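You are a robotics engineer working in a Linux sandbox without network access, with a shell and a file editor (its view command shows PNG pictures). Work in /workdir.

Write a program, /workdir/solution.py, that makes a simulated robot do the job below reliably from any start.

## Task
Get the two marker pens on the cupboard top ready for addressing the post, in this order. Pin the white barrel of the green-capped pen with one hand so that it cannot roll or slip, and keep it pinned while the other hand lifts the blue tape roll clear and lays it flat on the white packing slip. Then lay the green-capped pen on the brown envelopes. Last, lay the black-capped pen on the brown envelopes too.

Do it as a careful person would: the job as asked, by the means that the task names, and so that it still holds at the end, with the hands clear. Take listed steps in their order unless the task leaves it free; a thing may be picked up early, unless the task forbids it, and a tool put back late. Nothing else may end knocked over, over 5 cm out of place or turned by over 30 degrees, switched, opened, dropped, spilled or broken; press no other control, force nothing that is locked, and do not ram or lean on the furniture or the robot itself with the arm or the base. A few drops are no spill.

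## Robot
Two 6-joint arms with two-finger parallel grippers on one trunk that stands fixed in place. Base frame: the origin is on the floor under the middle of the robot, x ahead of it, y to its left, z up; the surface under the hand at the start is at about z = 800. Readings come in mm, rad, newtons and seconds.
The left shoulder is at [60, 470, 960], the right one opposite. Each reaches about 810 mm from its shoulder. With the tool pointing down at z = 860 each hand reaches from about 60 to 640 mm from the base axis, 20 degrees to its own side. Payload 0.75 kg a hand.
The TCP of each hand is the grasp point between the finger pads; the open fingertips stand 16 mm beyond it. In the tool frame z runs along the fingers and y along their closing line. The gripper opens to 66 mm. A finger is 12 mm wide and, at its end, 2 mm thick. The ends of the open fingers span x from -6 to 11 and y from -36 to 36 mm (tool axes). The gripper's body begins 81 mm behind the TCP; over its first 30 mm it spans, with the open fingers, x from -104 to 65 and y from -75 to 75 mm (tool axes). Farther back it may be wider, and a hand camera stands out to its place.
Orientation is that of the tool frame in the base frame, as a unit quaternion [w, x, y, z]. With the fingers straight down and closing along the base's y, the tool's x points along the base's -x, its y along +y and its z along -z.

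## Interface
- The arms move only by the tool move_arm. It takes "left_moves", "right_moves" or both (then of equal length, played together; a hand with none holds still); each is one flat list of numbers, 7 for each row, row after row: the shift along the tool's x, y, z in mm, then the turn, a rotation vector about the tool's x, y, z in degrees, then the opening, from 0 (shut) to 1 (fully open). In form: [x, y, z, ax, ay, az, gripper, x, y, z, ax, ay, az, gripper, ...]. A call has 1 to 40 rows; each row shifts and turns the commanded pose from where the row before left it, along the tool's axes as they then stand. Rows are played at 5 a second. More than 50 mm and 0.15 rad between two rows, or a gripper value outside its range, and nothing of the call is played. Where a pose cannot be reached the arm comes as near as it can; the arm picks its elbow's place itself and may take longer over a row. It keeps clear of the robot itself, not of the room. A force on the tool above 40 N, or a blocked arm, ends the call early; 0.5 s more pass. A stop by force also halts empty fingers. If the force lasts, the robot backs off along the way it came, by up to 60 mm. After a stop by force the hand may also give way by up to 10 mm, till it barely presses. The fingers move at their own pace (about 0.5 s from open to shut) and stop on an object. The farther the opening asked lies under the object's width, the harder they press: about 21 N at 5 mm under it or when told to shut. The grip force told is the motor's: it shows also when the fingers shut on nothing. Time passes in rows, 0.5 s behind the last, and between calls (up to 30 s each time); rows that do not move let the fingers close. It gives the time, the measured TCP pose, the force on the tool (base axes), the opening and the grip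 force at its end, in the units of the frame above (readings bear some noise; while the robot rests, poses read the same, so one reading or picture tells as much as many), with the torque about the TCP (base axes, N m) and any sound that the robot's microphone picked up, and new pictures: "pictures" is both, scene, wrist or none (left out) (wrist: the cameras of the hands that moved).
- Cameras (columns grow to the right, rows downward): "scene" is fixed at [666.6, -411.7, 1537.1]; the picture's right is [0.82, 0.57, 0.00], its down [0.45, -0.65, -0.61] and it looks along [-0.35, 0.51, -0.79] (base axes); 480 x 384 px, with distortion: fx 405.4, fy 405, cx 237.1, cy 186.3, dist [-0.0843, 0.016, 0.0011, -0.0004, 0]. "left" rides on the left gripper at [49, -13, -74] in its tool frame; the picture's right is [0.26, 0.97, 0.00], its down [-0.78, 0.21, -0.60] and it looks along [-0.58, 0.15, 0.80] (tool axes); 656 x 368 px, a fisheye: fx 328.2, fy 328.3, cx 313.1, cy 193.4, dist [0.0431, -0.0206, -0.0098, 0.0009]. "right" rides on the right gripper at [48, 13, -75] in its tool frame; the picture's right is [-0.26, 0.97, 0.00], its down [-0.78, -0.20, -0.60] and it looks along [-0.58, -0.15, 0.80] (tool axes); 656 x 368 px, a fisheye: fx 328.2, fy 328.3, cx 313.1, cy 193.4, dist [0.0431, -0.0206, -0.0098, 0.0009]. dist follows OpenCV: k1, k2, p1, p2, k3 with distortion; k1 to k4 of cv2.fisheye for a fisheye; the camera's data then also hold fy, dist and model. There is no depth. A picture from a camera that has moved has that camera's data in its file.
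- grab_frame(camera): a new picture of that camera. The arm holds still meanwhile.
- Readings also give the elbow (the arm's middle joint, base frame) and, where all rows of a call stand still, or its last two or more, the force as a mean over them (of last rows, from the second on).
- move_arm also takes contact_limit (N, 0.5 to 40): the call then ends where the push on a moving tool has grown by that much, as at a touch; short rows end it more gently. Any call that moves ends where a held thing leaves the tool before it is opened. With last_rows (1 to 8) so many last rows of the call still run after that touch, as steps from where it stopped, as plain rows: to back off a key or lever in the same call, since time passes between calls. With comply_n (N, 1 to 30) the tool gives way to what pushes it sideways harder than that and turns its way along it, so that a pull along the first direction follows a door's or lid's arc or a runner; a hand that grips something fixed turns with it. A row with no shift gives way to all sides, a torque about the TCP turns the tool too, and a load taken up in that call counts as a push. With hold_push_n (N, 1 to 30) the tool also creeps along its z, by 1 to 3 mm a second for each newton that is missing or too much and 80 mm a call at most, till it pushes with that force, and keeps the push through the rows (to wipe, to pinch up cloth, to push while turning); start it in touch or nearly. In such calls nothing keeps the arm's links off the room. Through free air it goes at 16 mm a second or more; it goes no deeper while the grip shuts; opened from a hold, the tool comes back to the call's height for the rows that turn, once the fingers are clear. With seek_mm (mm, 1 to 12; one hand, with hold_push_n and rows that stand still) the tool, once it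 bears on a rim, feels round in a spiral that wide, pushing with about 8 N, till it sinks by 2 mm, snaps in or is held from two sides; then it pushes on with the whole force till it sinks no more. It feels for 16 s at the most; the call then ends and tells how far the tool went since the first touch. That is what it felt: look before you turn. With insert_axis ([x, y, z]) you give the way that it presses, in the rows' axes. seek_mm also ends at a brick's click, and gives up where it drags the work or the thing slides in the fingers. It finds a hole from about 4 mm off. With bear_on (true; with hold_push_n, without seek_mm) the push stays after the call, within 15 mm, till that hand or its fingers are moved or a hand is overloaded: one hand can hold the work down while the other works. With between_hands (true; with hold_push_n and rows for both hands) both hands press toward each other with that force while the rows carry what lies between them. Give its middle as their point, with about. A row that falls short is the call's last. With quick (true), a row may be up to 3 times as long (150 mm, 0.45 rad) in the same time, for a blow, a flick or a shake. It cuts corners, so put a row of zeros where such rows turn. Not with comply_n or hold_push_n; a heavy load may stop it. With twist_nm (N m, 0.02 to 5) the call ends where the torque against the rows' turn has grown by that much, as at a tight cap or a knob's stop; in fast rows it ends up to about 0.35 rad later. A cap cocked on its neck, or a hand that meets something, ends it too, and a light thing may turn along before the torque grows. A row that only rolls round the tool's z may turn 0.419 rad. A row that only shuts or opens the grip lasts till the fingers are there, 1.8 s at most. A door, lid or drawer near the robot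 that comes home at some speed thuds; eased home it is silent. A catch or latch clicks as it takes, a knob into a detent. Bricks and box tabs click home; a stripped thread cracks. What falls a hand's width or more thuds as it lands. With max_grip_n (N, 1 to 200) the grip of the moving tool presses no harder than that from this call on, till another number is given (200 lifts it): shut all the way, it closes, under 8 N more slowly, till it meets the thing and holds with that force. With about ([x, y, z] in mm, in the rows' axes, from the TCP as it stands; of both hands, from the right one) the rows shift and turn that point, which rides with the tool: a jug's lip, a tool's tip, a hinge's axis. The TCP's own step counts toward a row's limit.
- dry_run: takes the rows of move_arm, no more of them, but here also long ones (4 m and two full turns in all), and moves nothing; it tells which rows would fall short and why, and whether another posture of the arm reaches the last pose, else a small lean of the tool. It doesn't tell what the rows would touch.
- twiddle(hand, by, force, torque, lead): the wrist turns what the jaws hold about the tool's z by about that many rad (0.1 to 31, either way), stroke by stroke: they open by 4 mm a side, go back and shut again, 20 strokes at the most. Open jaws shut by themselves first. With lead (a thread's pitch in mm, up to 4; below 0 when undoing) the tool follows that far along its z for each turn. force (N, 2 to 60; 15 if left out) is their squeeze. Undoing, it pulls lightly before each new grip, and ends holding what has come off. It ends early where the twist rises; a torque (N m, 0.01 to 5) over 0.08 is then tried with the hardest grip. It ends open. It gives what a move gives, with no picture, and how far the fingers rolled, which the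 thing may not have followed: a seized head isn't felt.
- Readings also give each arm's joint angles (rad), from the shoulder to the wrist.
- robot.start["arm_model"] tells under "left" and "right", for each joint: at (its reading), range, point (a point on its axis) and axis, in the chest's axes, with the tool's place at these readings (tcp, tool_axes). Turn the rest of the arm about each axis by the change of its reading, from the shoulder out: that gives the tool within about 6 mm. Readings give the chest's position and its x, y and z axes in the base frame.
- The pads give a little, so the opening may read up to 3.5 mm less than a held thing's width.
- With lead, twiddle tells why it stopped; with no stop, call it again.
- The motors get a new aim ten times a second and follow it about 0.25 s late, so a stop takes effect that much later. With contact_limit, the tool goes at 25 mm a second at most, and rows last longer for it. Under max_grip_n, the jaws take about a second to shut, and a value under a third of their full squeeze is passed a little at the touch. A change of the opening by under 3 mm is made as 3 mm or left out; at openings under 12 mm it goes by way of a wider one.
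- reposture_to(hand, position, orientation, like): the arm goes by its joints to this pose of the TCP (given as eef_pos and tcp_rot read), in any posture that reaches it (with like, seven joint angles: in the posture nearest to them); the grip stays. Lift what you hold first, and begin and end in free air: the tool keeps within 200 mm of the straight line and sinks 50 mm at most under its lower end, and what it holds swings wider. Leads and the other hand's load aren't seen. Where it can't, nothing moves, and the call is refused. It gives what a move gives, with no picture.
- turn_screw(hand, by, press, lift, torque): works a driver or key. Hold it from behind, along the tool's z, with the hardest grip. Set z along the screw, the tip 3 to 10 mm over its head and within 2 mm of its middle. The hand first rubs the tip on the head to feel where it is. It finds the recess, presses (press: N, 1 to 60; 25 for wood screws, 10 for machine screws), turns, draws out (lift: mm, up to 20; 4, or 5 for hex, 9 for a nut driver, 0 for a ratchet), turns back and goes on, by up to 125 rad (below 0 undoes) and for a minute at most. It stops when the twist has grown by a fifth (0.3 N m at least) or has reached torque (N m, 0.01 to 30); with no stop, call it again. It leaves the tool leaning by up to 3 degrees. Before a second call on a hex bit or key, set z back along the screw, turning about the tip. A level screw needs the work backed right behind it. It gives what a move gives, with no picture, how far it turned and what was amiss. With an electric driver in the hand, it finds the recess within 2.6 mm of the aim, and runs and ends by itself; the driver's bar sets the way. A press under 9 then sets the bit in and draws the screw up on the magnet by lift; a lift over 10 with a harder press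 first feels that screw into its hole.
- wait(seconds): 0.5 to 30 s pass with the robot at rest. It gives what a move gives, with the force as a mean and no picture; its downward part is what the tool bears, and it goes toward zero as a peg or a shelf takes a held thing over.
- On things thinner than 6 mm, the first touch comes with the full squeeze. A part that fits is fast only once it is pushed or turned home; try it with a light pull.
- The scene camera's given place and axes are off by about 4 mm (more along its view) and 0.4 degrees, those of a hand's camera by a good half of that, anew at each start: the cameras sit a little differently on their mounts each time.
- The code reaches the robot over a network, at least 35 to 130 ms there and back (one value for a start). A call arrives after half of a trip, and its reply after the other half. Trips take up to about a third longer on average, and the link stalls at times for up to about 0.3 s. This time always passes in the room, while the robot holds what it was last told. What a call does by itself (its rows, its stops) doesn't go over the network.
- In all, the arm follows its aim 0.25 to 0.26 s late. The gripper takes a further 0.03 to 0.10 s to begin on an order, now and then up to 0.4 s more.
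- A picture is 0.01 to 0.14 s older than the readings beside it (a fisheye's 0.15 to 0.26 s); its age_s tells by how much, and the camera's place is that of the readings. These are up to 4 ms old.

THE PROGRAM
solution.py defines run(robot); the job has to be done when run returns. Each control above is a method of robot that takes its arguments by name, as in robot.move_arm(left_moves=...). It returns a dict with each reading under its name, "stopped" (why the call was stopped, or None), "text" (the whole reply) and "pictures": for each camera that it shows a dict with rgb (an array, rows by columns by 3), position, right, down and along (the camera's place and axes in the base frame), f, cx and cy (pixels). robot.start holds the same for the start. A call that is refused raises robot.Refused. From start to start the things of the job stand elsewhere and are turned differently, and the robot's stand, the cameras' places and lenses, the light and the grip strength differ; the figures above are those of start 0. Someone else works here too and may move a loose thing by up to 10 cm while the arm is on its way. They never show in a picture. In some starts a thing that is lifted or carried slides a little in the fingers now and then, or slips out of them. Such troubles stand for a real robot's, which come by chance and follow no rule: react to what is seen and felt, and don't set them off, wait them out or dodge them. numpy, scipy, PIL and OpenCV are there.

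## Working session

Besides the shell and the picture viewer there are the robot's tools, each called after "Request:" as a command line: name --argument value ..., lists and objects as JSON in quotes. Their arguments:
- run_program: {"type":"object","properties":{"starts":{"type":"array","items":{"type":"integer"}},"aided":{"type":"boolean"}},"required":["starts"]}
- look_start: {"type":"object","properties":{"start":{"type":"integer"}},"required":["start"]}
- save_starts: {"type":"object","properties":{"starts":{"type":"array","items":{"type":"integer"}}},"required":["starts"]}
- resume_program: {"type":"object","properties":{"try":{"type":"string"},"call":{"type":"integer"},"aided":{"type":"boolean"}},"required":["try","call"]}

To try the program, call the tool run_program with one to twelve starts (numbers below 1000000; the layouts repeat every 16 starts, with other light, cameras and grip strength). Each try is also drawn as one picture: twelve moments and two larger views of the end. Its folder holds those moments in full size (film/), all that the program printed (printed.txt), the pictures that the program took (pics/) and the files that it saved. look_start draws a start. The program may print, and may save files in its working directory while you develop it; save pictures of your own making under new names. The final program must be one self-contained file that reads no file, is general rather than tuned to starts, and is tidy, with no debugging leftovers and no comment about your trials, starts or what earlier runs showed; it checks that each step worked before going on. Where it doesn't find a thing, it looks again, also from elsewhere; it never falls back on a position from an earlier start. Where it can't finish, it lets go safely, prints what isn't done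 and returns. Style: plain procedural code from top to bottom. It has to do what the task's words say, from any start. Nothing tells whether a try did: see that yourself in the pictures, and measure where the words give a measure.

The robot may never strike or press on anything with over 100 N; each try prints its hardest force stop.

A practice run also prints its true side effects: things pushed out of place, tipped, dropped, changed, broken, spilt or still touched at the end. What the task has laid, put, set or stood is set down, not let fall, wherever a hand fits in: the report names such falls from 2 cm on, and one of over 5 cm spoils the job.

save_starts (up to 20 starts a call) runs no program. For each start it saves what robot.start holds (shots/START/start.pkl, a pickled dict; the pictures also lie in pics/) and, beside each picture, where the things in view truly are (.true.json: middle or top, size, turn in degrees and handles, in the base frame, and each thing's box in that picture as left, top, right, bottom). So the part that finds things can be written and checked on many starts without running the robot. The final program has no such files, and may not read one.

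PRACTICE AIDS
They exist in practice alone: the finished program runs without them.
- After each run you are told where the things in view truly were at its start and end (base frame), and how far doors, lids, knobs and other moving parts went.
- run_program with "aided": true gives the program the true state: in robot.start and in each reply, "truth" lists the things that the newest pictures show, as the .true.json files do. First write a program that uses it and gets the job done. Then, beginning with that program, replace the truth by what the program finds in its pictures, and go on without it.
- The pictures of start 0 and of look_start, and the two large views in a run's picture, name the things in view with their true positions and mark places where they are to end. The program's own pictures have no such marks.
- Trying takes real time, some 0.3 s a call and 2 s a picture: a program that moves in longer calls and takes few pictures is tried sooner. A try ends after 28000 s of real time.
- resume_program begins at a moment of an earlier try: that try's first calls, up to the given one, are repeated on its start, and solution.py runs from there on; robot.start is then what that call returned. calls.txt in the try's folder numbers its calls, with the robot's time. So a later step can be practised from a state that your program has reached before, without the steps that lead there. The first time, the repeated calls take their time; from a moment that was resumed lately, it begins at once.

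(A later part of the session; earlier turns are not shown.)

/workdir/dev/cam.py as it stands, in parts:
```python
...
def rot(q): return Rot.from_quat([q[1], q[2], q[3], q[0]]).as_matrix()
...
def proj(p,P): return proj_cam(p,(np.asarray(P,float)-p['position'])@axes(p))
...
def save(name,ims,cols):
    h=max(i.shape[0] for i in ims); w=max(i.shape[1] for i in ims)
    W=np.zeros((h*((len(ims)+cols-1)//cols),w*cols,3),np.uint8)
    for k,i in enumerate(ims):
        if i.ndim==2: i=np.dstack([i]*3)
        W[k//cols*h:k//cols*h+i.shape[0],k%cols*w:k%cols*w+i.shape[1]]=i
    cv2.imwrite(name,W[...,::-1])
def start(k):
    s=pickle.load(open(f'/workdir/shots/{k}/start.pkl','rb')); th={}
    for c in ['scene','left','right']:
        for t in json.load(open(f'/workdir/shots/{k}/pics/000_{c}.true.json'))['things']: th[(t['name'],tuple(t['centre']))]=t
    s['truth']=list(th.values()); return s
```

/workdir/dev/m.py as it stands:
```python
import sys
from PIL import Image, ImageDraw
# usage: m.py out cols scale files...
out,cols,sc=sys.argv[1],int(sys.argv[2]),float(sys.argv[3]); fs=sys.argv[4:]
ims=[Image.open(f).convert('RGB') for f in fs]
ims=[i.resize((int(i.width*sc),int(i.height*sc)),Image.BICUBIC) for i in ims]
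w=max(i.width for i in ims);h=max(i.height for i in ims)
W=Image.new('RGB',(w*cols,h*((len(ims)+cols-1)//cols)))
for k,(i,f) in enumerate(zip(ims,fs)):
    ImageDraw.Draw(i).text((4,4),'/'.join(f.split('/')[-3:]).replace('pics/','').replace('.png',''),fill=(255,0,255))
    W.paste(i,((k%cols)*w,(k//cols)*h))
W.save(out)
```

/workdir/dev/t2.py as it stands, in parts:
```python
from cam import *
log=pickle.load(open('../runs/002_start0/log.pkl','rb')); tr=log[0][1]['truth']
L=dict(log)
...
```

View /workdir/dev/v.png

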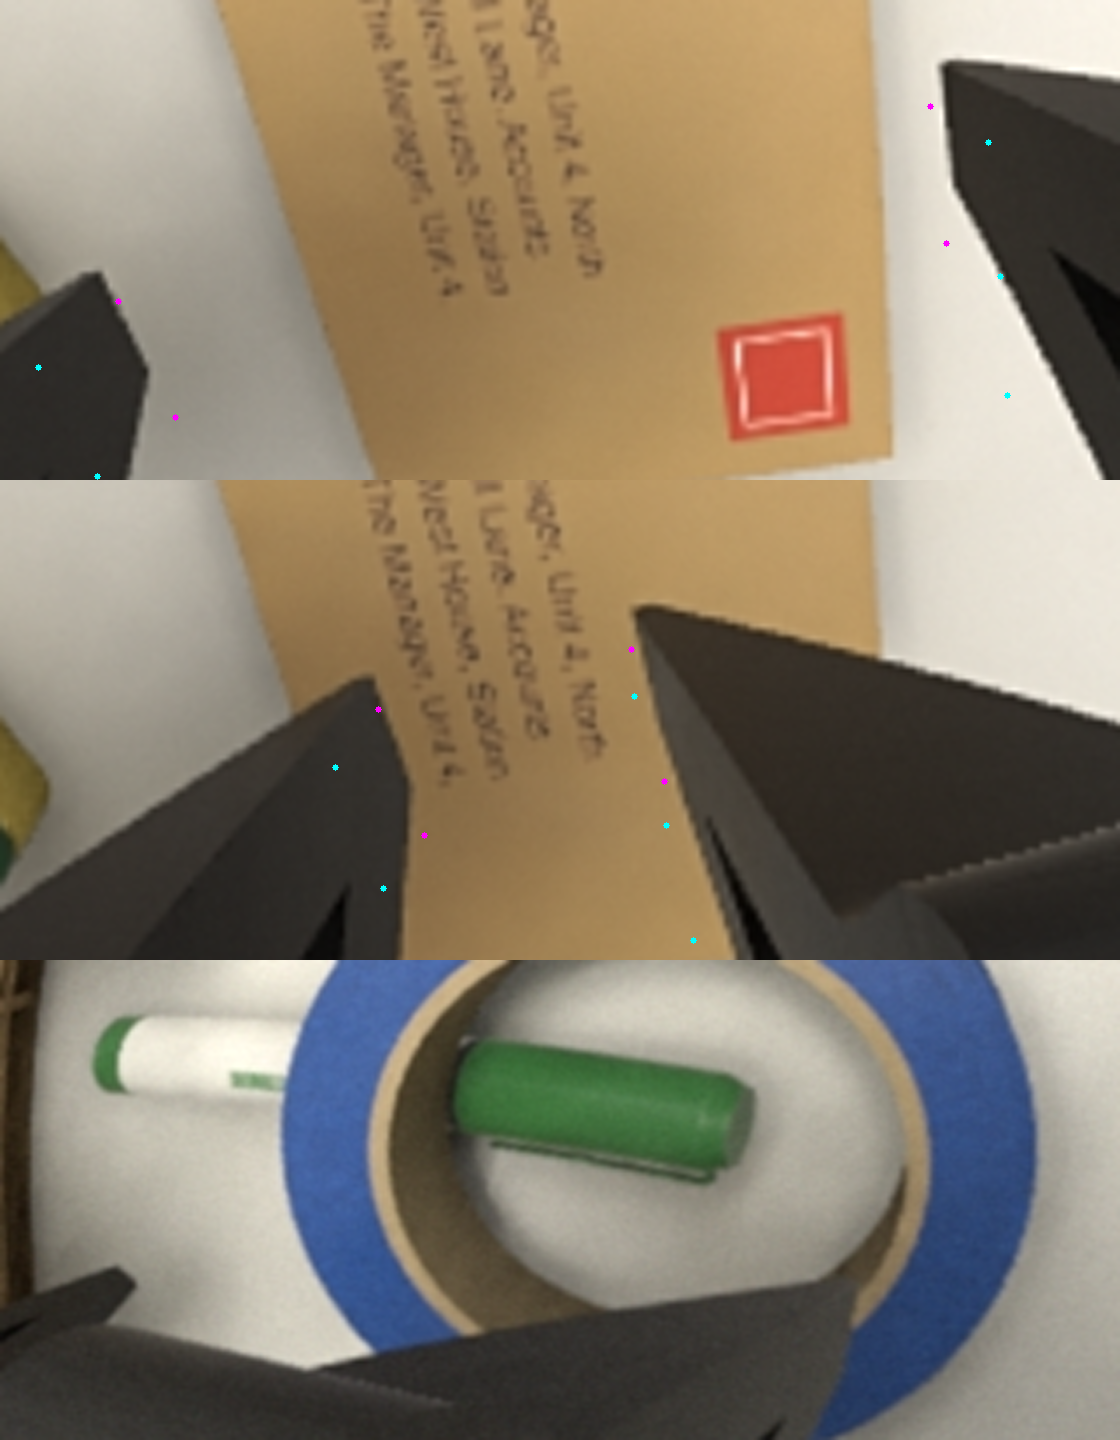

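```bash
cd /workdir
cat > dev/aided.py <<'E'
import itertools, pickle
from types import SimpleNamespace
import numpy as np
from scipy.spatial.transform import Rotation

UP = np.array([0., 0., 1.])
TABLE = 800.
OPEN = 66.
SHOULDER = {'left': np.array([60., 470., 960.]), 'right': np.array([60., -470., 960.])}
UPPER_ARM, FOREARM, HAND = 306., 300., 200.
REACH = 592.
TIP = np.array([2.5, 0., 16.])
LOG = []

def turn(axis, angle):
    return Rotation.from_rotvec(np.asarray(axis, float) * angle).as_matrix()
def unit(v):
    return v / (np.linalg.norm(v) + 1e-12)
def wrap(a):
    return (a + np.pi) % (2 * np.pi) - np.pi
def bearing(v):
    return np.arctan2(v[1], v[0])
def level(a):
    return np.array([np.cos(a), np.sin(a), 0.])
def tool_axes(heading, pitch=0., roll=0.):
    return turn(UP, heading) @ turn([1, 0, 0], roll) @ turn([0, 1, 0], -pitch) @ np.diag([1., -1., -1.])
def posture(hand, p, R):
    arm = p - HAND * R[:, 2] - SHOULDER[hand]
    d = np.linalg.norm(arm)
    dip = np.arccos(min(1., (d * d + FOREARM ** 2 - UPPER_ARM ** 2) / (2 * d * FOREARM)))
    rise = np.arcsin(arm[2] / d) - dip
    fore = level(bearing(arm)) * np.cos(rise) + UP * np.sin(rise)
    hinge = np.cross(fore, R[:, 2])
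    return d, bearing(arm), np.arctan2(-hinge @ -R[:, 0], hinge @ R[:, 1])
def reachable(hand, p, R, reach=REACH):
    d, _, twist = posture(hand, p, R)
    return 250 < d < reach and abs(twist) < 2.8
def lean_and_spin(hand, p, R):
    axis = np.cross(UP, -R[:, 2])
    lean = unit(axis) * np.arccos(np.clip(-R[2, 2], -1, 1))
    spin = bearing(turn(lean, -1) @ R[:, 0])
    _, azimuth, twist = posture(hand, p, R)
    near = azimuth - twist + np.pi
    return lean, near + wrap(spin - near)
def pose(bot, hand):
    w, x, y, z = bot.last[hand + '_tcp_rot']
    return np.array(bot.last[hand + '_eef_pos'], float), Rotation.from_quat([x, y, z, w]).as_matrix()
def play(bot, hand, rows, **options):
    rows = [float(v) for row in rows for v in [*row, bot.opening[hand] / OPEN]]
    bot.last = bot.robot.move_arm(**{hand + '_moves': rows}, **options)
    if bot.last['stopped']: print('   STOPPED', bot.last['stopped'])
    return bot.last['stopped']
def glide(bot, hand, p, R, step=25., **options):
    p0, R0 = pose(bot, hand)
    (lean0, spin0), (lean1, spin1) = lean_and_spin(hand, p0, R0), lean_and_spin(hand, p, R)
    n = int(min(40, 1 + max(np.linalg.norm(p - p0) / step, (abs(spin1 - spin0) + np.linalg.norm(lean1 - lean0)) / 0.12)))
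    rows, before = [], R0
    for s in np.arange(1, n + 1) / n:
        now = turn(lean0 + s * (lean1 - lean0), 1) @ tool_axes(spin0 + s * (spin1 - spin0))
        rows.append([*before.T @ (p - p0) / n, *Rotation.from_matrix(before.T @ now).as_rotvec(degrees=True)])
        before = now
    return play(bot, hand, rows, **options)
def go(bot, hand, p, R, within=4., tries=5, **options):
    errs = []
    for _ in range(tries):
        stopped = glide(bot, hand, p, R, **options)
        e = pose(bot, hand)[0] - p
        errs.append(e.round(1).tolist())
        if stopped or np.linalg.norm(e) < within:
            break
    print('  go', hand, p.round(0), 'd %.0f tw %.2f (%.2f)' % (posture(hand, p, R)[0], posture(hand, p, R)[2], bot.last[hand + '_joint angles'][6]), errs, 'F', bot.last[hand + '_contact_force'])
    return stopped
def grip(bot, hand, width):
    bot.opening[hand] = width
    play(bot, hand, [[0] * 6] * 3)
    print('  grip', hand, width, bot.last[hand + '_width'], bot.last[hand + '_finger_force'], 'F', bot.last[hand + '_mean force'], bot.last[hand + '_eef_pos'])
def snap(bot, cam, tag):
    r = bot.robot.grab_frame(camera=cam)
    for t in r['truth']:
        bot.truth[name_of(bot, t)] = t
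    LOG.append(dict(tag=tag, cam=cam, pic=r['pictures'][cam], read={k: v for k, v in bot.last.items() if k not in ('pictures', 'truth', 'text')}, truth=dict(bot.truth)))
    pickle.dump(LOG, open('log.pkl', 'wb'))
def name_of(bot, t):
    if t['name'] != 'marker pen':
        return {'masking tape': 'tape', 'packing slip': 'slip', 'bundle of envelopes': 'envelopes'}.get(t['name'], t['name'])
    return min(('green', 'black'), key=lambda k: np.linalg.norm(np.array(t['centre']) - bot.truth[k]['centre']) - (60 if k == bot.moving else 0))
def where(bot, k):
    t = bot.truth[k]
    return np.array(t['centre']), np.radians(t['yaw'])
def park(bot, hand):
    p, R = pose(bot, hand)
    if p[2] < 900:
        go(bot, hand, within_reach(hand, p + UP * (915 - p[2]), R), R, 15)
    go(bot, hand, np.array([230., 200. * np.sign(SHOULDER[hand][1]), 1020.]), tool_axes(np.pi), 20, step=40)
def within_reach(hand, p, R):
    p = p.copy()
    while posture(hand, p, R)[0] > REACH + 3:
        p -= 2 * level(posture(hand, p, R)[1])
    return p
RAY = {'left': unit(np.array([-46., 13., 90.])), 'right': unit(np.array([-46., -13., 90.]))}
def approach(bot, hand, p, R, aim, width, tag):
    bot.opening[hand] = OPEN
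    look = within_reach(hand, aim - R @ (TIP + 95 * RAY[hand]), R)
    go(bot, hand, look, R, 6, step=40)
    snap(bot, hand, tag + ' hover')
    go(bot, hand, p + 32 * UP, R, 2)
    snap(bot, hand, tag + ' near')
    bot.opening[hand] = width
    go(bot, hand, p + 6 * UP, R, 2, step=8)
    go(bot, hand, p, R, 1.2, step=4)
    snap(bot, hand, tag + ' at')
def pen_pose(point, heading, pitch, roll=0., gap=3.):
    R = tool_axes(heading, pitch, roll)
    low = min((R @ (TIP + [sx, sy, 0]))[2] for sx in (-5.5, 5.5) for sy in (-20, 20))
    height = gap - 9 - low
    side = R @ TIP
    p = point + UP * height - (side - R[:, 2] * (side[2] + height) / R[2, 2]) * [1, 1, 0]
    return p, R
def lays(hand, spot, axis, pitch, along):
    out = []
    for flip, skew, shift in itertools.product((0, np.pi), np.radians([0, -10, 10, -20, 20]), (0, -12, 12, -24, 24)):
        heading = axis + flip + skew
        p, R = pen_pose(spot + shift * level(axis) + along * level(heading), heading, pitch)
        if reachable(hand, p + 30 * UP, R):
            out.append((abs(skew) * 3 + abs(shift) / 40 + max(0, posture(hand, p, R)[0] - 540) / 50, p, R))
    return sorted(out, key=lambda o: o[0])
def picks(hand, centre, axis):
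    out = []
    for flip, skew, pitch, along in itertools.product((0, np.pi), (0, -10, 10, -20, 20, -30, 30), range(-30, 31, 10), (0, -10, 10, -20, 20)):
        heading = axis + flip + np.radians(skew)
        p, R = pen_pose(centre + along * level(axis + flip), heading, np.radians(pitch))
        if reachable(hand, p + 30 * UP, R):
            out.append((abs(skew) / 10 + abs(pitch - 12) / 25 + abs(along) / 20 + max(0, posture(hand, p, R)[0] - 560) / 40, p, R, np.radians(pitch), along, skew))
    return sorted(out, key=lambda o: o[0])
def move_pen(bot, hand, name, spot, axis):
    centre, yaw = where(bot, name)
    for cost, p, R, pitch, along, skew in picks(hand, centre, yaw):
        lay = lays(hand, spot, axis, pitch, along)
        if lay: break
    else:
        return False
    print(name, hand, 'cost %.1f pitch %.0f along %d skew %d' % (cost, np.degrees(pitch), along, skew), 'lay cost %.1f' % lay[0][0])
    approach(bot, hand, p, R, centre, 50, name)
    grip(bot, hand, 0)
    snap(bot, hand, name + ' gripped')
    bot.moving = name
    go(bot, hand, p + 40 * UP, R, 5, step=10)
    snap(bot, hand, name + ' lifted')
    _, q, Q = lay[0]
    mid = np.array([*q[:2], p[2] + 40])
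    go(bot, hand, (mid + p + 40 * UP) / 2, R, 10, tries=1)
    snap(bot, hand, name + ' carried')
    go(bot, hand, mid, Q, 4)
    snap(bot, hand, name + ' over')
    go(bot, hand, q + 6 * UP, Q, 2, step=8)
    go(bot, hand, q - 2 * UP, Q, 1.5, tries=2, step=4)
    grip(bot, hand, 36)
    go(bot, hand, q + 35 * UP, Q, 5, step=10)
    bot.opening[hand] = OPEN
    go(bot, hand, within_reach(hand, spot - Q @ (TIP + 110 * RAY[hand]), Q), Q, 10)
    snap(bot, hand, name + ' laid')
    park(bot, hand)
    snap(bot, 'scene', name + ' laid')
    bot.moving = None
    print(name, 'at', bot.truth[name], 'aim', spot.round(0))
    return True

def run(robot):
    bot = SimpleNamespace(robot=robot, last=robot.start, opening={'left': OPEN, 'right': OPEN}, truth={}, moving=None)
    pens = sorted([t for t in robot.start['truth'] if t['name'] == 'marker pen'], key=lambda t: t['centre'][0])
    bot.truth = {'green': pens[0], 'black': pens[1]}
    park(bot, 'left'); park(bot, 'right')
    snap(bot, 'scene', 'survey')
    centre, yaw = where(bot, 'green')
    point = centre - 36 * level(yaw)
    p, R = pen_pose(point, yaw, np.radians(25), gap=4)
    approach(bot, 'right', p, R, centre, 50, 'pin')
    grip(bot, 'right', 0)
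    for k in range(3):
        glide(bot, 'right', pose(bot, 'right')[0] - 3 * UP, pose(bot, 'right')[1])
        print('  press', bot.last['right_eef_pos'], bot.last['right_contact_force'])
    snap(bot, 'right', 'pin pressed')
    print(bot.truth['green'])
    tape, _ = where(bot, 'tape')
    tilt = turn(np.cross(UP, level(yaw)), np.radians(bot.truth['tape']['tilt']))
    side = yaw + np.radians(20)
    R = tilt @ tool_axes(side + np.pi / 2)
    p = tape + tilt @ (47 * level(side) - 7 * UP) - R @ TIP
    approach(bot, 'left', p, R, tape + 15 * level(side), 42, 'tape')
    grip(bot, 'left', 0)
    snap(bot, 'left', 'tape gripped')
    go(bot, 'left', p + 35 * UP, R, 5, step=10)
    snap(bot, 'left', 'tape lifted')
    snap(bot, 'scene', 'tape lifted')
    print('  pin', bot.last['right_eef_pos'], bot.last['right_contact_force'])
    slip, _ = where(bot, 'slip')
    side = bearing(SHOULDER['left'] - slip)
    Q = tool_axes(side + np.pi / 2)
    q = slip + 47 * level(side) + 5.5 * UP - Q @ TIP
    go(bot, 'left', q + 35 * UP, Q, 4)
    snap(bot, 'left', 'tape over')
    snap(bot, 'scene', 'tape over')
    go(bot, 'left', q + 6 * UP, Q, 2, step=8)
    go(bot, 'left', q - 2 * UP, Q, 1.5, tries=2, step=4)
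    grip(bot, 'left', 42)
    go(bot, 'left', q + 40 * UP, Q, 5, step=10)
    bot.opening['left'] = OPEN
    go(bot, 'left', slip - Q @ (TIP + 150 * RAY['left']), Q, 10)
    snap(bot, 'left', 'tape laid')
    park(bot, 'left')
    snap(bot, 'scene', 'tape laid')
    print('  pin', bot.last['right_eef_pos'], bot.last['right_contact_force'], bot.truth['green'], bot.truth['tape'], slip)
    grip(bot, 'right', 50)
    p, R = pose(bot, 'right')
    go(bot, 'right', p + 40 * UP, R, 5, step=10)
    for name, s in (('green', 1), ('black', -1)):
        env, axis = where(bot, 'envelopes')
        across = level(axis + np.pi / 2)
        across *= np.sign(across @ (SHOULDER['right'] - env))
        spot = env + s * 23 * across + 16 * UP
        if not move_pen(bot, 'right', name, spot, axis):
            move_pen(bot, 'left', name, centre + [0, 20, 0], np.pi / 2) and move_pen(bot, 'right', name, spot, axis)
E
cp dev/aided.py solution.py; cd dev; python3 - <<'E'
import aided as A, numpy as np
from cam import start
for k in range(16):
    s=start(k); pens=sorted([t for t in s['truth'] if t['name']=='marker pen'],key=lambda t:t['centre'][0])
    t=pens[1]; out=[]
    for h in('right','left'):
        P=A.picks(h,np.array(t['centre']),np.radians(t['yaw']))
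        out.append((h,)+((round(P[0][0],1),round(np.degrees(P[0][3])),P[0][4],P[0][5],round(A.posture(h,P[0][1],P[0][2])[0])) if P else ()))
    print(k,t['centre'],t['yaw'],out)
b=type('B',(),{})(); b.last=s
for h in('left','right'): print(A.posture(h,*A.pose(b,h)), s[h+'_joint angles'])
E
```

```text
0 [619.0, -43.0, 809.0] 101.0 [('right',), ('left',)]
1 [602.0, 55.0, 809.0] -91.0 [('right',), ('left', np.float64(4.4), 30, 0, 30, 586)]
2 [604.0, 99.0, 809.0] -98.0 [('right',), ('left', np.float64(3.4), 30, 0, 20, 586)]
3 [573.0, 52.0, 809.0] -7.0 [('right',), ('left', np.float64(1.1), 30, 0, 0, 574)]
4 [591.0, 105.0, 809.0] -150.0 [('right',), ('left', np.float64(2.4), 30, 0, -10, 589)]
5 [584.0, -59.0, 809.0] -162.0 [('right', np.float64(0.9), 30, 0, 0, 566), ('left',)]
6 [544.0, -44.0, 809.0] -116.0 [('right', 0.7, 30, 0, 0, 547), ('left',)]
7 [549.0, 60.0, 809.0] -111.0 [('right',), ('left', np.float64(3.1), 30, 0, 20, 577)]
8 [600.0, -5.0, 809.0] 149.0 [('right',), ('left',)]
9 [707.0, -172.0, 809.0] -21.0 [('right',), ('left',)]
10 [679.0, -133.0, 809.0] 51.0 [('right', np.float64(2.4), 30, -20, 0, 589), ('left',)]
11 [534.0, 60.0, 809.0] -63.0 [('right',), ('left', np.float64(0.3), 20, 0, 0, 560)]
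12 [601.0, 124.0, 809.0] -159.0 [('right',), ('left', np.float64(1.4), 30, 0, 0, 585)]
13 [517.0, 103.0, 809.0] 76.0 [('right',), ('left', np.float64(0.3), 20, 0, 0, 561)]
14 [570.0, -10.0, 809.0] -24.0 [('right',), ('left', np.float64(2.3), 30, -20, 0, 582)]
15 [601.0, 84.0, 809.0] 15.0 [('right',), ('left', np.float64(2.4), 30, 0, -10, 587)]
(np.float64(480.9579216387866), np.float64(-0.7035959415573628), np.float64(-0.701631454016)) [0.703, 0.11, 0.0, 1.504, 0.0, 1.539, 0.702]
(np.float64(571.6121837758269), np.float64(0.974297558855201), np.float64(0.9721886454054383)) [0.974, 0.62, 0.0, 0.874, -0.002, 1.663, 0.972]
```

```bash
cd /workdir/dev; cat > carve.py <<'E'
from cam import *
xs=np.arange(-130,100,3.);ys=np.arange(-99,100,3.);zs=np.arange(-220,25,3.)
G=np.stack(np.meshgrid(xs,ys,zs,indexing='ij'),-1)
S=[start(k) for k in range(16)]
log=pickle.load(open('../runs/002_start0/log.pkl','rb'))
S+= [r for t,r in log if t in('l1','r1','r3')]
ims=[]
for h in('left','right'):
    cnt=np.zeros(G.shape[:3]);n=cnt+1e-6
    for s in S:
        p=s['pictures']['scene']; rgb=p['rgb'].astype(float)
        free=(rgb.max(2)>115)|(rgb[...,0]-rgb[...,2]>40)
        free=cv2.erode(free.astype(np.uint8),np.ones((2,2),np.uint8))
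        uv=proj(p,np.array(s[h+'_eef_pos'])+G@rot(s[h+'_tcp_rot']).T).round().astype(int)
        ok=(uv[...,0]>=0)&(uv[...,0]<480)&(uv[...,1]>=0)&(uv[...,1]<384)
        cnt+=ok*free[uv[...,1].clip(0,383),uv[...,0].clip(0,479)]
    for ax in(1,0,2):
        m=cnt.min(ax); im=np.clip(m*50,0,255).astype(np.uint8).T
        im=cv2.resize(im,None,fx=6,fy=6,interpolation=cv2.INTER_NEAREST); im=np.dstack([im]*3)
        a,b=[(ys,zs),(xs,zs),(xs,ys)][ax]
        for v in range(-200,100,20):
            if a[0]<=v<=a[-1]: u=int((v-a[0])*2+3); im[:,u]=(255,0,0) if v==0 else (0,160,255); cv2.putText(im,str(v),(u-10,12),0,.3,(255,0,255))
            if b[0]<=v<=b[-1]: u=int((v-b[0])*2+3); im[u]=(255,0,0) if v==0 else (0,160,255); cv2.putText(im,str(v),(0,u),0,.35,(255,0,255))
        ims.append(im)
save('v.png',ims,3)
E
python3 carve.py
```

```text
(no output)
```

View /workdir/dev/v.png

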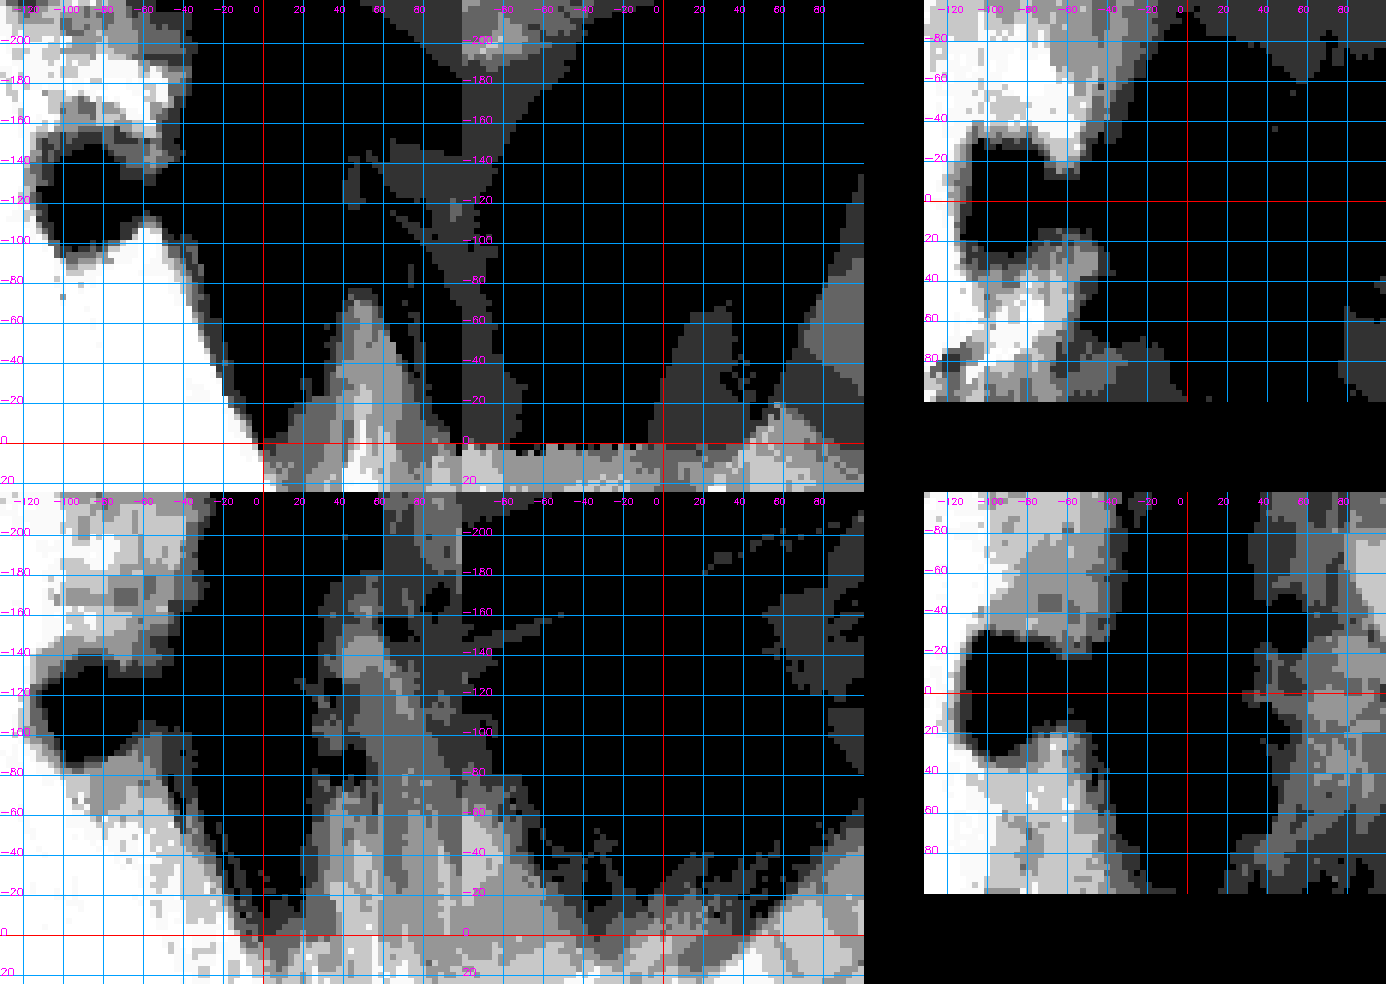

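Request:
run_program --starts '[5]' --aided true

```text
start 5: the program ran to its end; ended at 145 s after 141 calls; force stops 0; side effects: none; picture: runs/003_start5/film.png
truly, at the start (base frame, mm): marker pen middle [400.0, -11.0, 809.0], turned 90.0 degrees; masking tape middle [401.0, 48.0, 822.0], turned -89.0 degrees; packing slip middle [528.0, 159.0, 800.0], turned -152.0 degrees; bundle of envelopes middle [434.0, -186.0, 807.0], turned 172.0 degrees; marker pen middle [584.0, -59.0, 809.0], turned -162.0 degrees; sponge middle [440.0, -350.0, 816.0]; spray bottle trigger middle [680.0, -353.0, 1025.0], turned to -0.0 degrees (shut 0.0, open 20.0); right packing cupboard door middle [307.0, -203.0, 640.0], turned to 0.0 degrees (shut 0.0, open 108.0)
truly, at the end (base frame, mm): marker pen middle [432.0, -210.0, 823.0], turned 171.0 degrees; masking tape middle [527.0, 165.0, 813.0], turned -48.0 degrees; packing slip middle [528.0, 159.0, 800.0], turned -152.0 degrees; bundle of envelopes middle [433.0, -182.0, 807.0], turned 172.0 degrees; marker pen middle [440.0, -151.0, 823.0], turned 172.0 degrees; sponge middle [440.0, -350.0, 816.0]; right packing cupboard door middle [307.0, -203.0, 640.0], turned to 0.0 degrees (shut 0.0, open 108.0); left packing cupboard door middle [307.0, 343.0, 640.0], turned to 0.0 degrees (shut 0.0, open 108.0)
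truly, parts that move: spray bottle trigger turns from 0 (shut) to 20 (open) degrees: -0 at the start, -0 to -0 on the way, -0 at the end; right packing cupboard door turns from 0 (shut) to 108 (open) degrees: 0 at the start, 0 to 0 on the way, 0 at the end; left packing cupboard door turns from 0 (shut) to 108 (open) degrees: 0 at the start, 0 to 0 on the way, 0 at the end
ight [ 435. -209.  839.] d 489 tw 0.65 (0.64) [[3.2, 0.7, 16.4], [1.3, -1.1, -0.6]] F [-2.9, -2.1, 4.5]
  go right [ 435. -209.  831.] d 488 tw 0.65 (0.65) [[1.0, -0.4, 1.6], [0.9, -0.2, 0.6]] F [-1.3, -2.7, 6.8]
  grip right 36 35.3 0.1 F [5.69, 3.79, 1.35] [436.0, -209.7, 831.9]
  go right [ 435. -209.  868.] d 494 tw 0.66 (0.66) [[-8.3, -2.8, -23.8], [-0.8, 1.7, 0.0]] F [5.0, 4.2, -6.5]
  go right [ 406. -191.  943.] d 502 tw 0.74 (0.73) [[2.2, -2.9, -0.1]] F [1.1, -0.2, -8.5]
  go right [ 230. -200. 1020.] d 412 tw 1.01 (1.02) [[2.5, 3.4, 7.8]] F [8.3, 12.0, 2.2]
green at {'name': 'marker pen', 'centre': [432.0, -210.0, 823.0], 'size': [135.0, 20.0, 18.0], 'yaw': 171.0, 'tilt': 18, 'foot_top_z': [812.0, 835.0]} aim [ 431. -209.  823.]
black right cost 0.9 pitch 30 along 0 skew 0 lay cost 0.0
  go right [574. -75. 916.] d 569 tw -2.65 (-2.66) [[-5.9, -0.1, 9.3], [0.3, 0.9, -1.4]] F [-20.6, -18.0, -2.4]
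  go right [576. -62. 850.] d 569 tw -2.60 (-2.60) [[2.2, -2.9, 1.8], [2.2, 1.8, 2.4], [-0.8, -0.7, -3.0], [-0.8, 0.3, -3.0], [-0.4, 1.3, -2.7]] F [7.0, 7.3, 2.4]
  go right [576. -62. 824.] d 567 tw -2.58 (-2.58) [[-0.1, 1.0, 9.5], [0.1, 0.1, 1.2]] F [3.3, 2.6, 6.0]
  go right [576. -62. 818.] d 566 tw -2.57 (-2.57) [[-0.8, -1.4, -3.5], [-0.5, -0.9, -2.9], [1.0, 0.7, -2.8], [0.7, 0.3, -3.6], [0.6, -0.0, -3.5]] F [6.6, 5.4, -2.4]
  grip right 0 15.7 30.0 F [-1.62, -1.18, -0.58] [574.1, -62.1, 814.6]
  go right [576. -62. 858.] d 570 tw -2.60 (-2.61) [[-5.1, -4.0, -22.0], [-0.1, -0.0, 0.2]] F [1.7, 3.7, -7.9]
  go right [ 502. -110.  858.] d 484 tw -2.44 (-2.44) [[6.2, 1.6, 8.2]] F [15.2, 13.8, -4.7]
  go right [ 428. -158.  858.] d 429 tw -1.68 (-1.66) [[1.3, 0.2, 0.7]] F [11.3, 12.2, -6.7]
  go right [ 428. -158.  838.] d 426 tw -1.63 (-1.63) [[0.8, 3.0, 19.8], [-1.3, 1.6, 0.8], [-1.2, -0.3, -1.5]] F [-4.4, -4.2, 3.6]
  go right [ 428. -158.  830.] d 425 tw -1.61 (-1.60) [[-0.8, -1.4, -0.6], [1.4, 1.2, 0.0]] F [0.9, 3.9, 5.9]
  grip right 36 35.7 0.0 F [1.47, 1.86, 0.7] [430.2, -157.0, 830.8]
  go right [ 428. -158.  867.] d 430 tw -1.70 (-1.71) [[-4.5, -6.2, -21.5], [0.2, -1.0, -0.3]] F [0.3, 0.0, -8.3]
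  go right [ 419. -171.  945.] d 436 tw -1.84 (-1.84) [[-1.3, 0.4, 2.2]] F [-0.4, 0.4, -7.8]
  go right [ 230. -200. 1020.] d 412 tw 1.01 (1.01) [[4.1, 1.9, 4.9]] F [9.3, 12.9, 1.6]
black at {'name': 'marker pen', 'centre': [440.0, -151.0, 823.0], 'size': [135.0, 20.0, 18.0], 'yaw': 172.0, 'tilt': 0, 'foot_top_z': [814.0, 832.0]} aim [ 436. -159.  823.]
```

```bash
cd /workdir; head -42 runs/003_start5/printed.txt | cut -c1-260; cat > dev/show.py <<'E'
import sys
from cam import *
log=pickle.load(open(f'../runs/{sys.argv[1]}/log.pkl','rb'))
tags=sys.argv[2:]
ims=[]
for e in log:
    if (not tags and e['cam']!='scene') or any(t in e['tag']+' '+e['cam'] for t in tags):
        im=e['pic']['rgb'].copy(); cv2.putText(im,e['tag'],(4,14),0,.5,(255,0,255)); ims.append(cv2.resize(im,None,fx=.7,fy=.7,interpolation=cv2.INTER_AREA))
save('v.png',ims,4)
E
cd dev; python3 show.py 003_start5
```

```text
  go left [ 230.  200. 1020.] d 412 tw -1.01 (1.00) [[3.1, -1.1, -1.7]] F [7.3, -10.5, 3.5]
  go right [ 230. -200. 1020.] d 412 tw 1.01 (1.01) [[3.0, 2.1, -4.0]] F [8.3, 12.4, 3.5]
  go right [412. -17. 917.] d 528 tw 2.24 (2.24) [[-6.2, -1.6, 11.9], [1.6, 1.7, 0.5]] F [-14.7, -14.9, -1.7]
  go right [400. -55. 852.] d 480 tw 2.07 (2.07) [[-0.3, -0.2, -16.1], [-0.5, -0.3, -3.0], [0.3, -0.8, -0.5]] F [13.0, 11.6, -5.0]
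  go right [400. -55. 826.] d 477 tw 2.03 (2.03) [[4.3, 2.9, 24.5], [0.9, -0.6, -1.2]] F [-1.2, -2.1, 4.8]
  go right [400. -55. 820.] d 476 tw 2.02 (2.03) [[0.2, 0.9, 0.3]] F [1.9, 0.8, 6.6]
  grip right 0 15.7 29.7 F [1.75, 1.58, 5.51] [399.5, -53.5, 820.1]
  press [399.7, -53.0, 820.1] [0.6, 1.5, 9.1]
  press [400.4, -52.2, 819.9] [0.2, -0.8, 10.7]
  press [400.7, -51.7, 819.9] [-1.4, -0.9, 13.2]
{'name': 'marker pen', 'centre': [399.0, -8.0, 809.0], 'size': [135.0, 20.0, 18.0], 'yaw': 89.0, 'tilt': 1, 'foot_top_z': [800.0, 818.0]}
  go left [362.  58. 925.] d 507 tw -1.20 (1.20) [[-4.1, 0.3, 8.2], [1.1, -0.6, -0.2]] F [-11.3, 12.4, -1.9]
  go left [387.  96. 854.] d 478 tw -1.06 (1.06) [[3.3, -4.2, 4.1], [-1.2, 1.1, -4.6], [-2.2, 2.2, -4.3], [-1.4, 1.8, -3.7], [0.9, 0.5, -2.1]] F [-5.3, 5.5, -4.5]
  go left [387.  96. 828.] d 473 tw -1.05 (1.03) [[5.4, -3.7, 14.3], [-0.3, -0.1, -0.0]] F [1.2, -2.5, 5.7]
  go left [387.  96. 822.] d 473 tw -1.05 (1.04) [[-2.1, 2.1, -3.3], [0.0, -0.0, -1.2], [0.6, -0.7, -0.7], [-0.3, 0.1, -2.0], [-0.4, 0.1, -2.1]] F [1.7, -0.9, -1.5]
  grip left 0 15.4 30.2 F [2.71, -2.7, -0.23] [386.2, 95.2, 820.2]
  go left [387.  96. 857.] d 478 tw -1.06 (1.06) [[-5.8, 4.9, -15.9], [1.3, -0.9, -0.9]] F [0.5, -0.3, -9.5]
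  pin [401.4, -50.7, 819.7] [-1.5, -1.0, 12.0]
  go left [490. 187. 856.] d 524 tw -1.57 (1.57) [[-1.1, -4.5, 21.4], [0.8, -0.4, 0.1]] F [-16.4, 10.1, -1.4]
  go left [490. 187. 828.] d 519 tw -1.57 (1.56) [[5.1, -0.5, 3.6], [1.2, 2.2, -4.3], [-1.6, 1.2, -4.4], [-1.2, 0.8, -2.9], [-0.3, -0.6, -1.8]] F [5.6, -4.9, -1.8]
  go left [490. 187. 820.] d 518 tw -1.57 (1.56) [[1.3, -1.4, 5.0], [0.4, -1.2, 1.1]] F [8.1, -5.0, 1.5]
  grip left 42 42.3 0.1 F [-0.36, 0.47, -0.55] [489.7, 186.9, 820.3]
  go left [490. 187. 862.] d 525 tw -1.57 (1.57) [[-4.0, 1.8, -16.6], [-0.2, -0.5, -0.4]] F [-0.7, -0.2, -8.8]
  go left [508.  94. 948.] d 614 tw -1.68 (1.67) [[-0.8, 11.4, 13.7], [-1.4, 10.0, 10.9], [-1.6, 9.0, 11.4], [-1.6, 8.6, 9.1], [-2.3, 8.2, 6.5]] F [-8.9, 8.7, -1.6]
  go left [ 230.  200. 1020.] d 412 tw -1.01 (1.02) [[1.9, -4.5, -5.4]] F [8.2, -10.4, 1.2]
  pin [401.6, -50.3, 819.8] [0.0, -2.0, 11.6] {'name': 'marker pen', 'centre': [400.0, -7.0, 809.0], 'size': [135.0, 20.0, 18.0], 'yaw': 90.0, 'tilt': 1, 'foot_top_z': [800.0, 818.0]} {'name': 'masking tape', 'centre': [527.0, 165.0, 813.0], 'size': [112.0, 11
  grip right 50 49.7 0.1 F [-1.81, -2.29, 0.25] [401.6, -50.2, 820.0]
  go right [402. -50. 860.] d 481 tw 2.08 (2.08) [[-8.7, -9.3, -36.3], [-1.6, -1.5, 0.1]] F [-0.6, -0.1, -8.9]
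green right cost 0.1 pitch 10 along 0 skew 0 lay cost 0.0
  go right [412.  15. 914.] d 592 tw 2.48 (2.48) [[5.1, 0.2, 23.3], [0.8, 0.4, 5.2]] F [-11.5, -15.4, -1.5]
  go right [400. -11. 851.] d 551 tw 2.43 (2.43) [[-5.7, -0.5, -24.7], [-0.4, 0.7, 0.2]] F [16.6, 21.4, -3.3]
  go right [400. -11. 825.] d 547 tw 2.42 (2.42) [[3.3, 3.0, 18.9], [2.0, -0.3, 6.3], [-0.4, -1.8, -1.8], [-0.2, -0.2, -0.8]] F [-14.8, -18.8, 1.1]
  go right [400. -11. 819.] d 546 tw 2.42 (2.42) [[1.4, 1.8, 3.5], [0.1, 1.5, 0.7], [-0.7, 0.6, -1.7], [-0.7, 0.2, -1.8], [-0.9, 0.3, -1.7]] F [-2.8, -2.5, 2.2]
  grip right 0 15.7 30.3 F [-4.38, -4.32, 2.04] [399.1, -11.3, 817.6]
  go right [400. -11. 859.] d 552 tw 2.43 (2.43) [[-5.1, -6.3, -26.4], [-0.9, -1.4, -0.8]] F [1.1, 1.1, -8.5]
  go right [ 418. -110.  859.] d 493 tw 2.24 (2.23) [[3.4, 4.4, 6.0]] F [15.4, 13.9, -2.9]
  go right [ 435. -209.  859.] d 492 tw 0.66 (0.65) [[-1.2, 1.8, 2.2]] F [7.1, 5.6, -4.6]
  go right [ 435. -209.  839.] d 489 tw 0.65 (0.64) [[3.2, 0.7, 16.4], [1.3, -1.1, -0.6]] F [-2.9, -2.1, 4.5]
  go right [ 435. -209.  831.] d 488 tw 0.65 (0.65) [[1.0, -0.4, 1.6], [0.9, -0.2, 0.6]] F [-1.3, -2.7, 6.8]
  grip right 36 35.3 0.1 F [5.69, 3.79, 1.35] [436.0, -209.7, 831.9]
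  go right [ 435. -209.  868.] d 494 tw 0.66 (0.66) [[-8.3, -2.8, -23.8], [-0.8, 1.7, 0.0]] F [5.0, 4.2, -6.5]
  go right [ 406. -191.  943.] d 502 tw 0.74 (0.73) [[2.2, -2.9, -0.1]] F [1.1, -0.2, -8.5]
```

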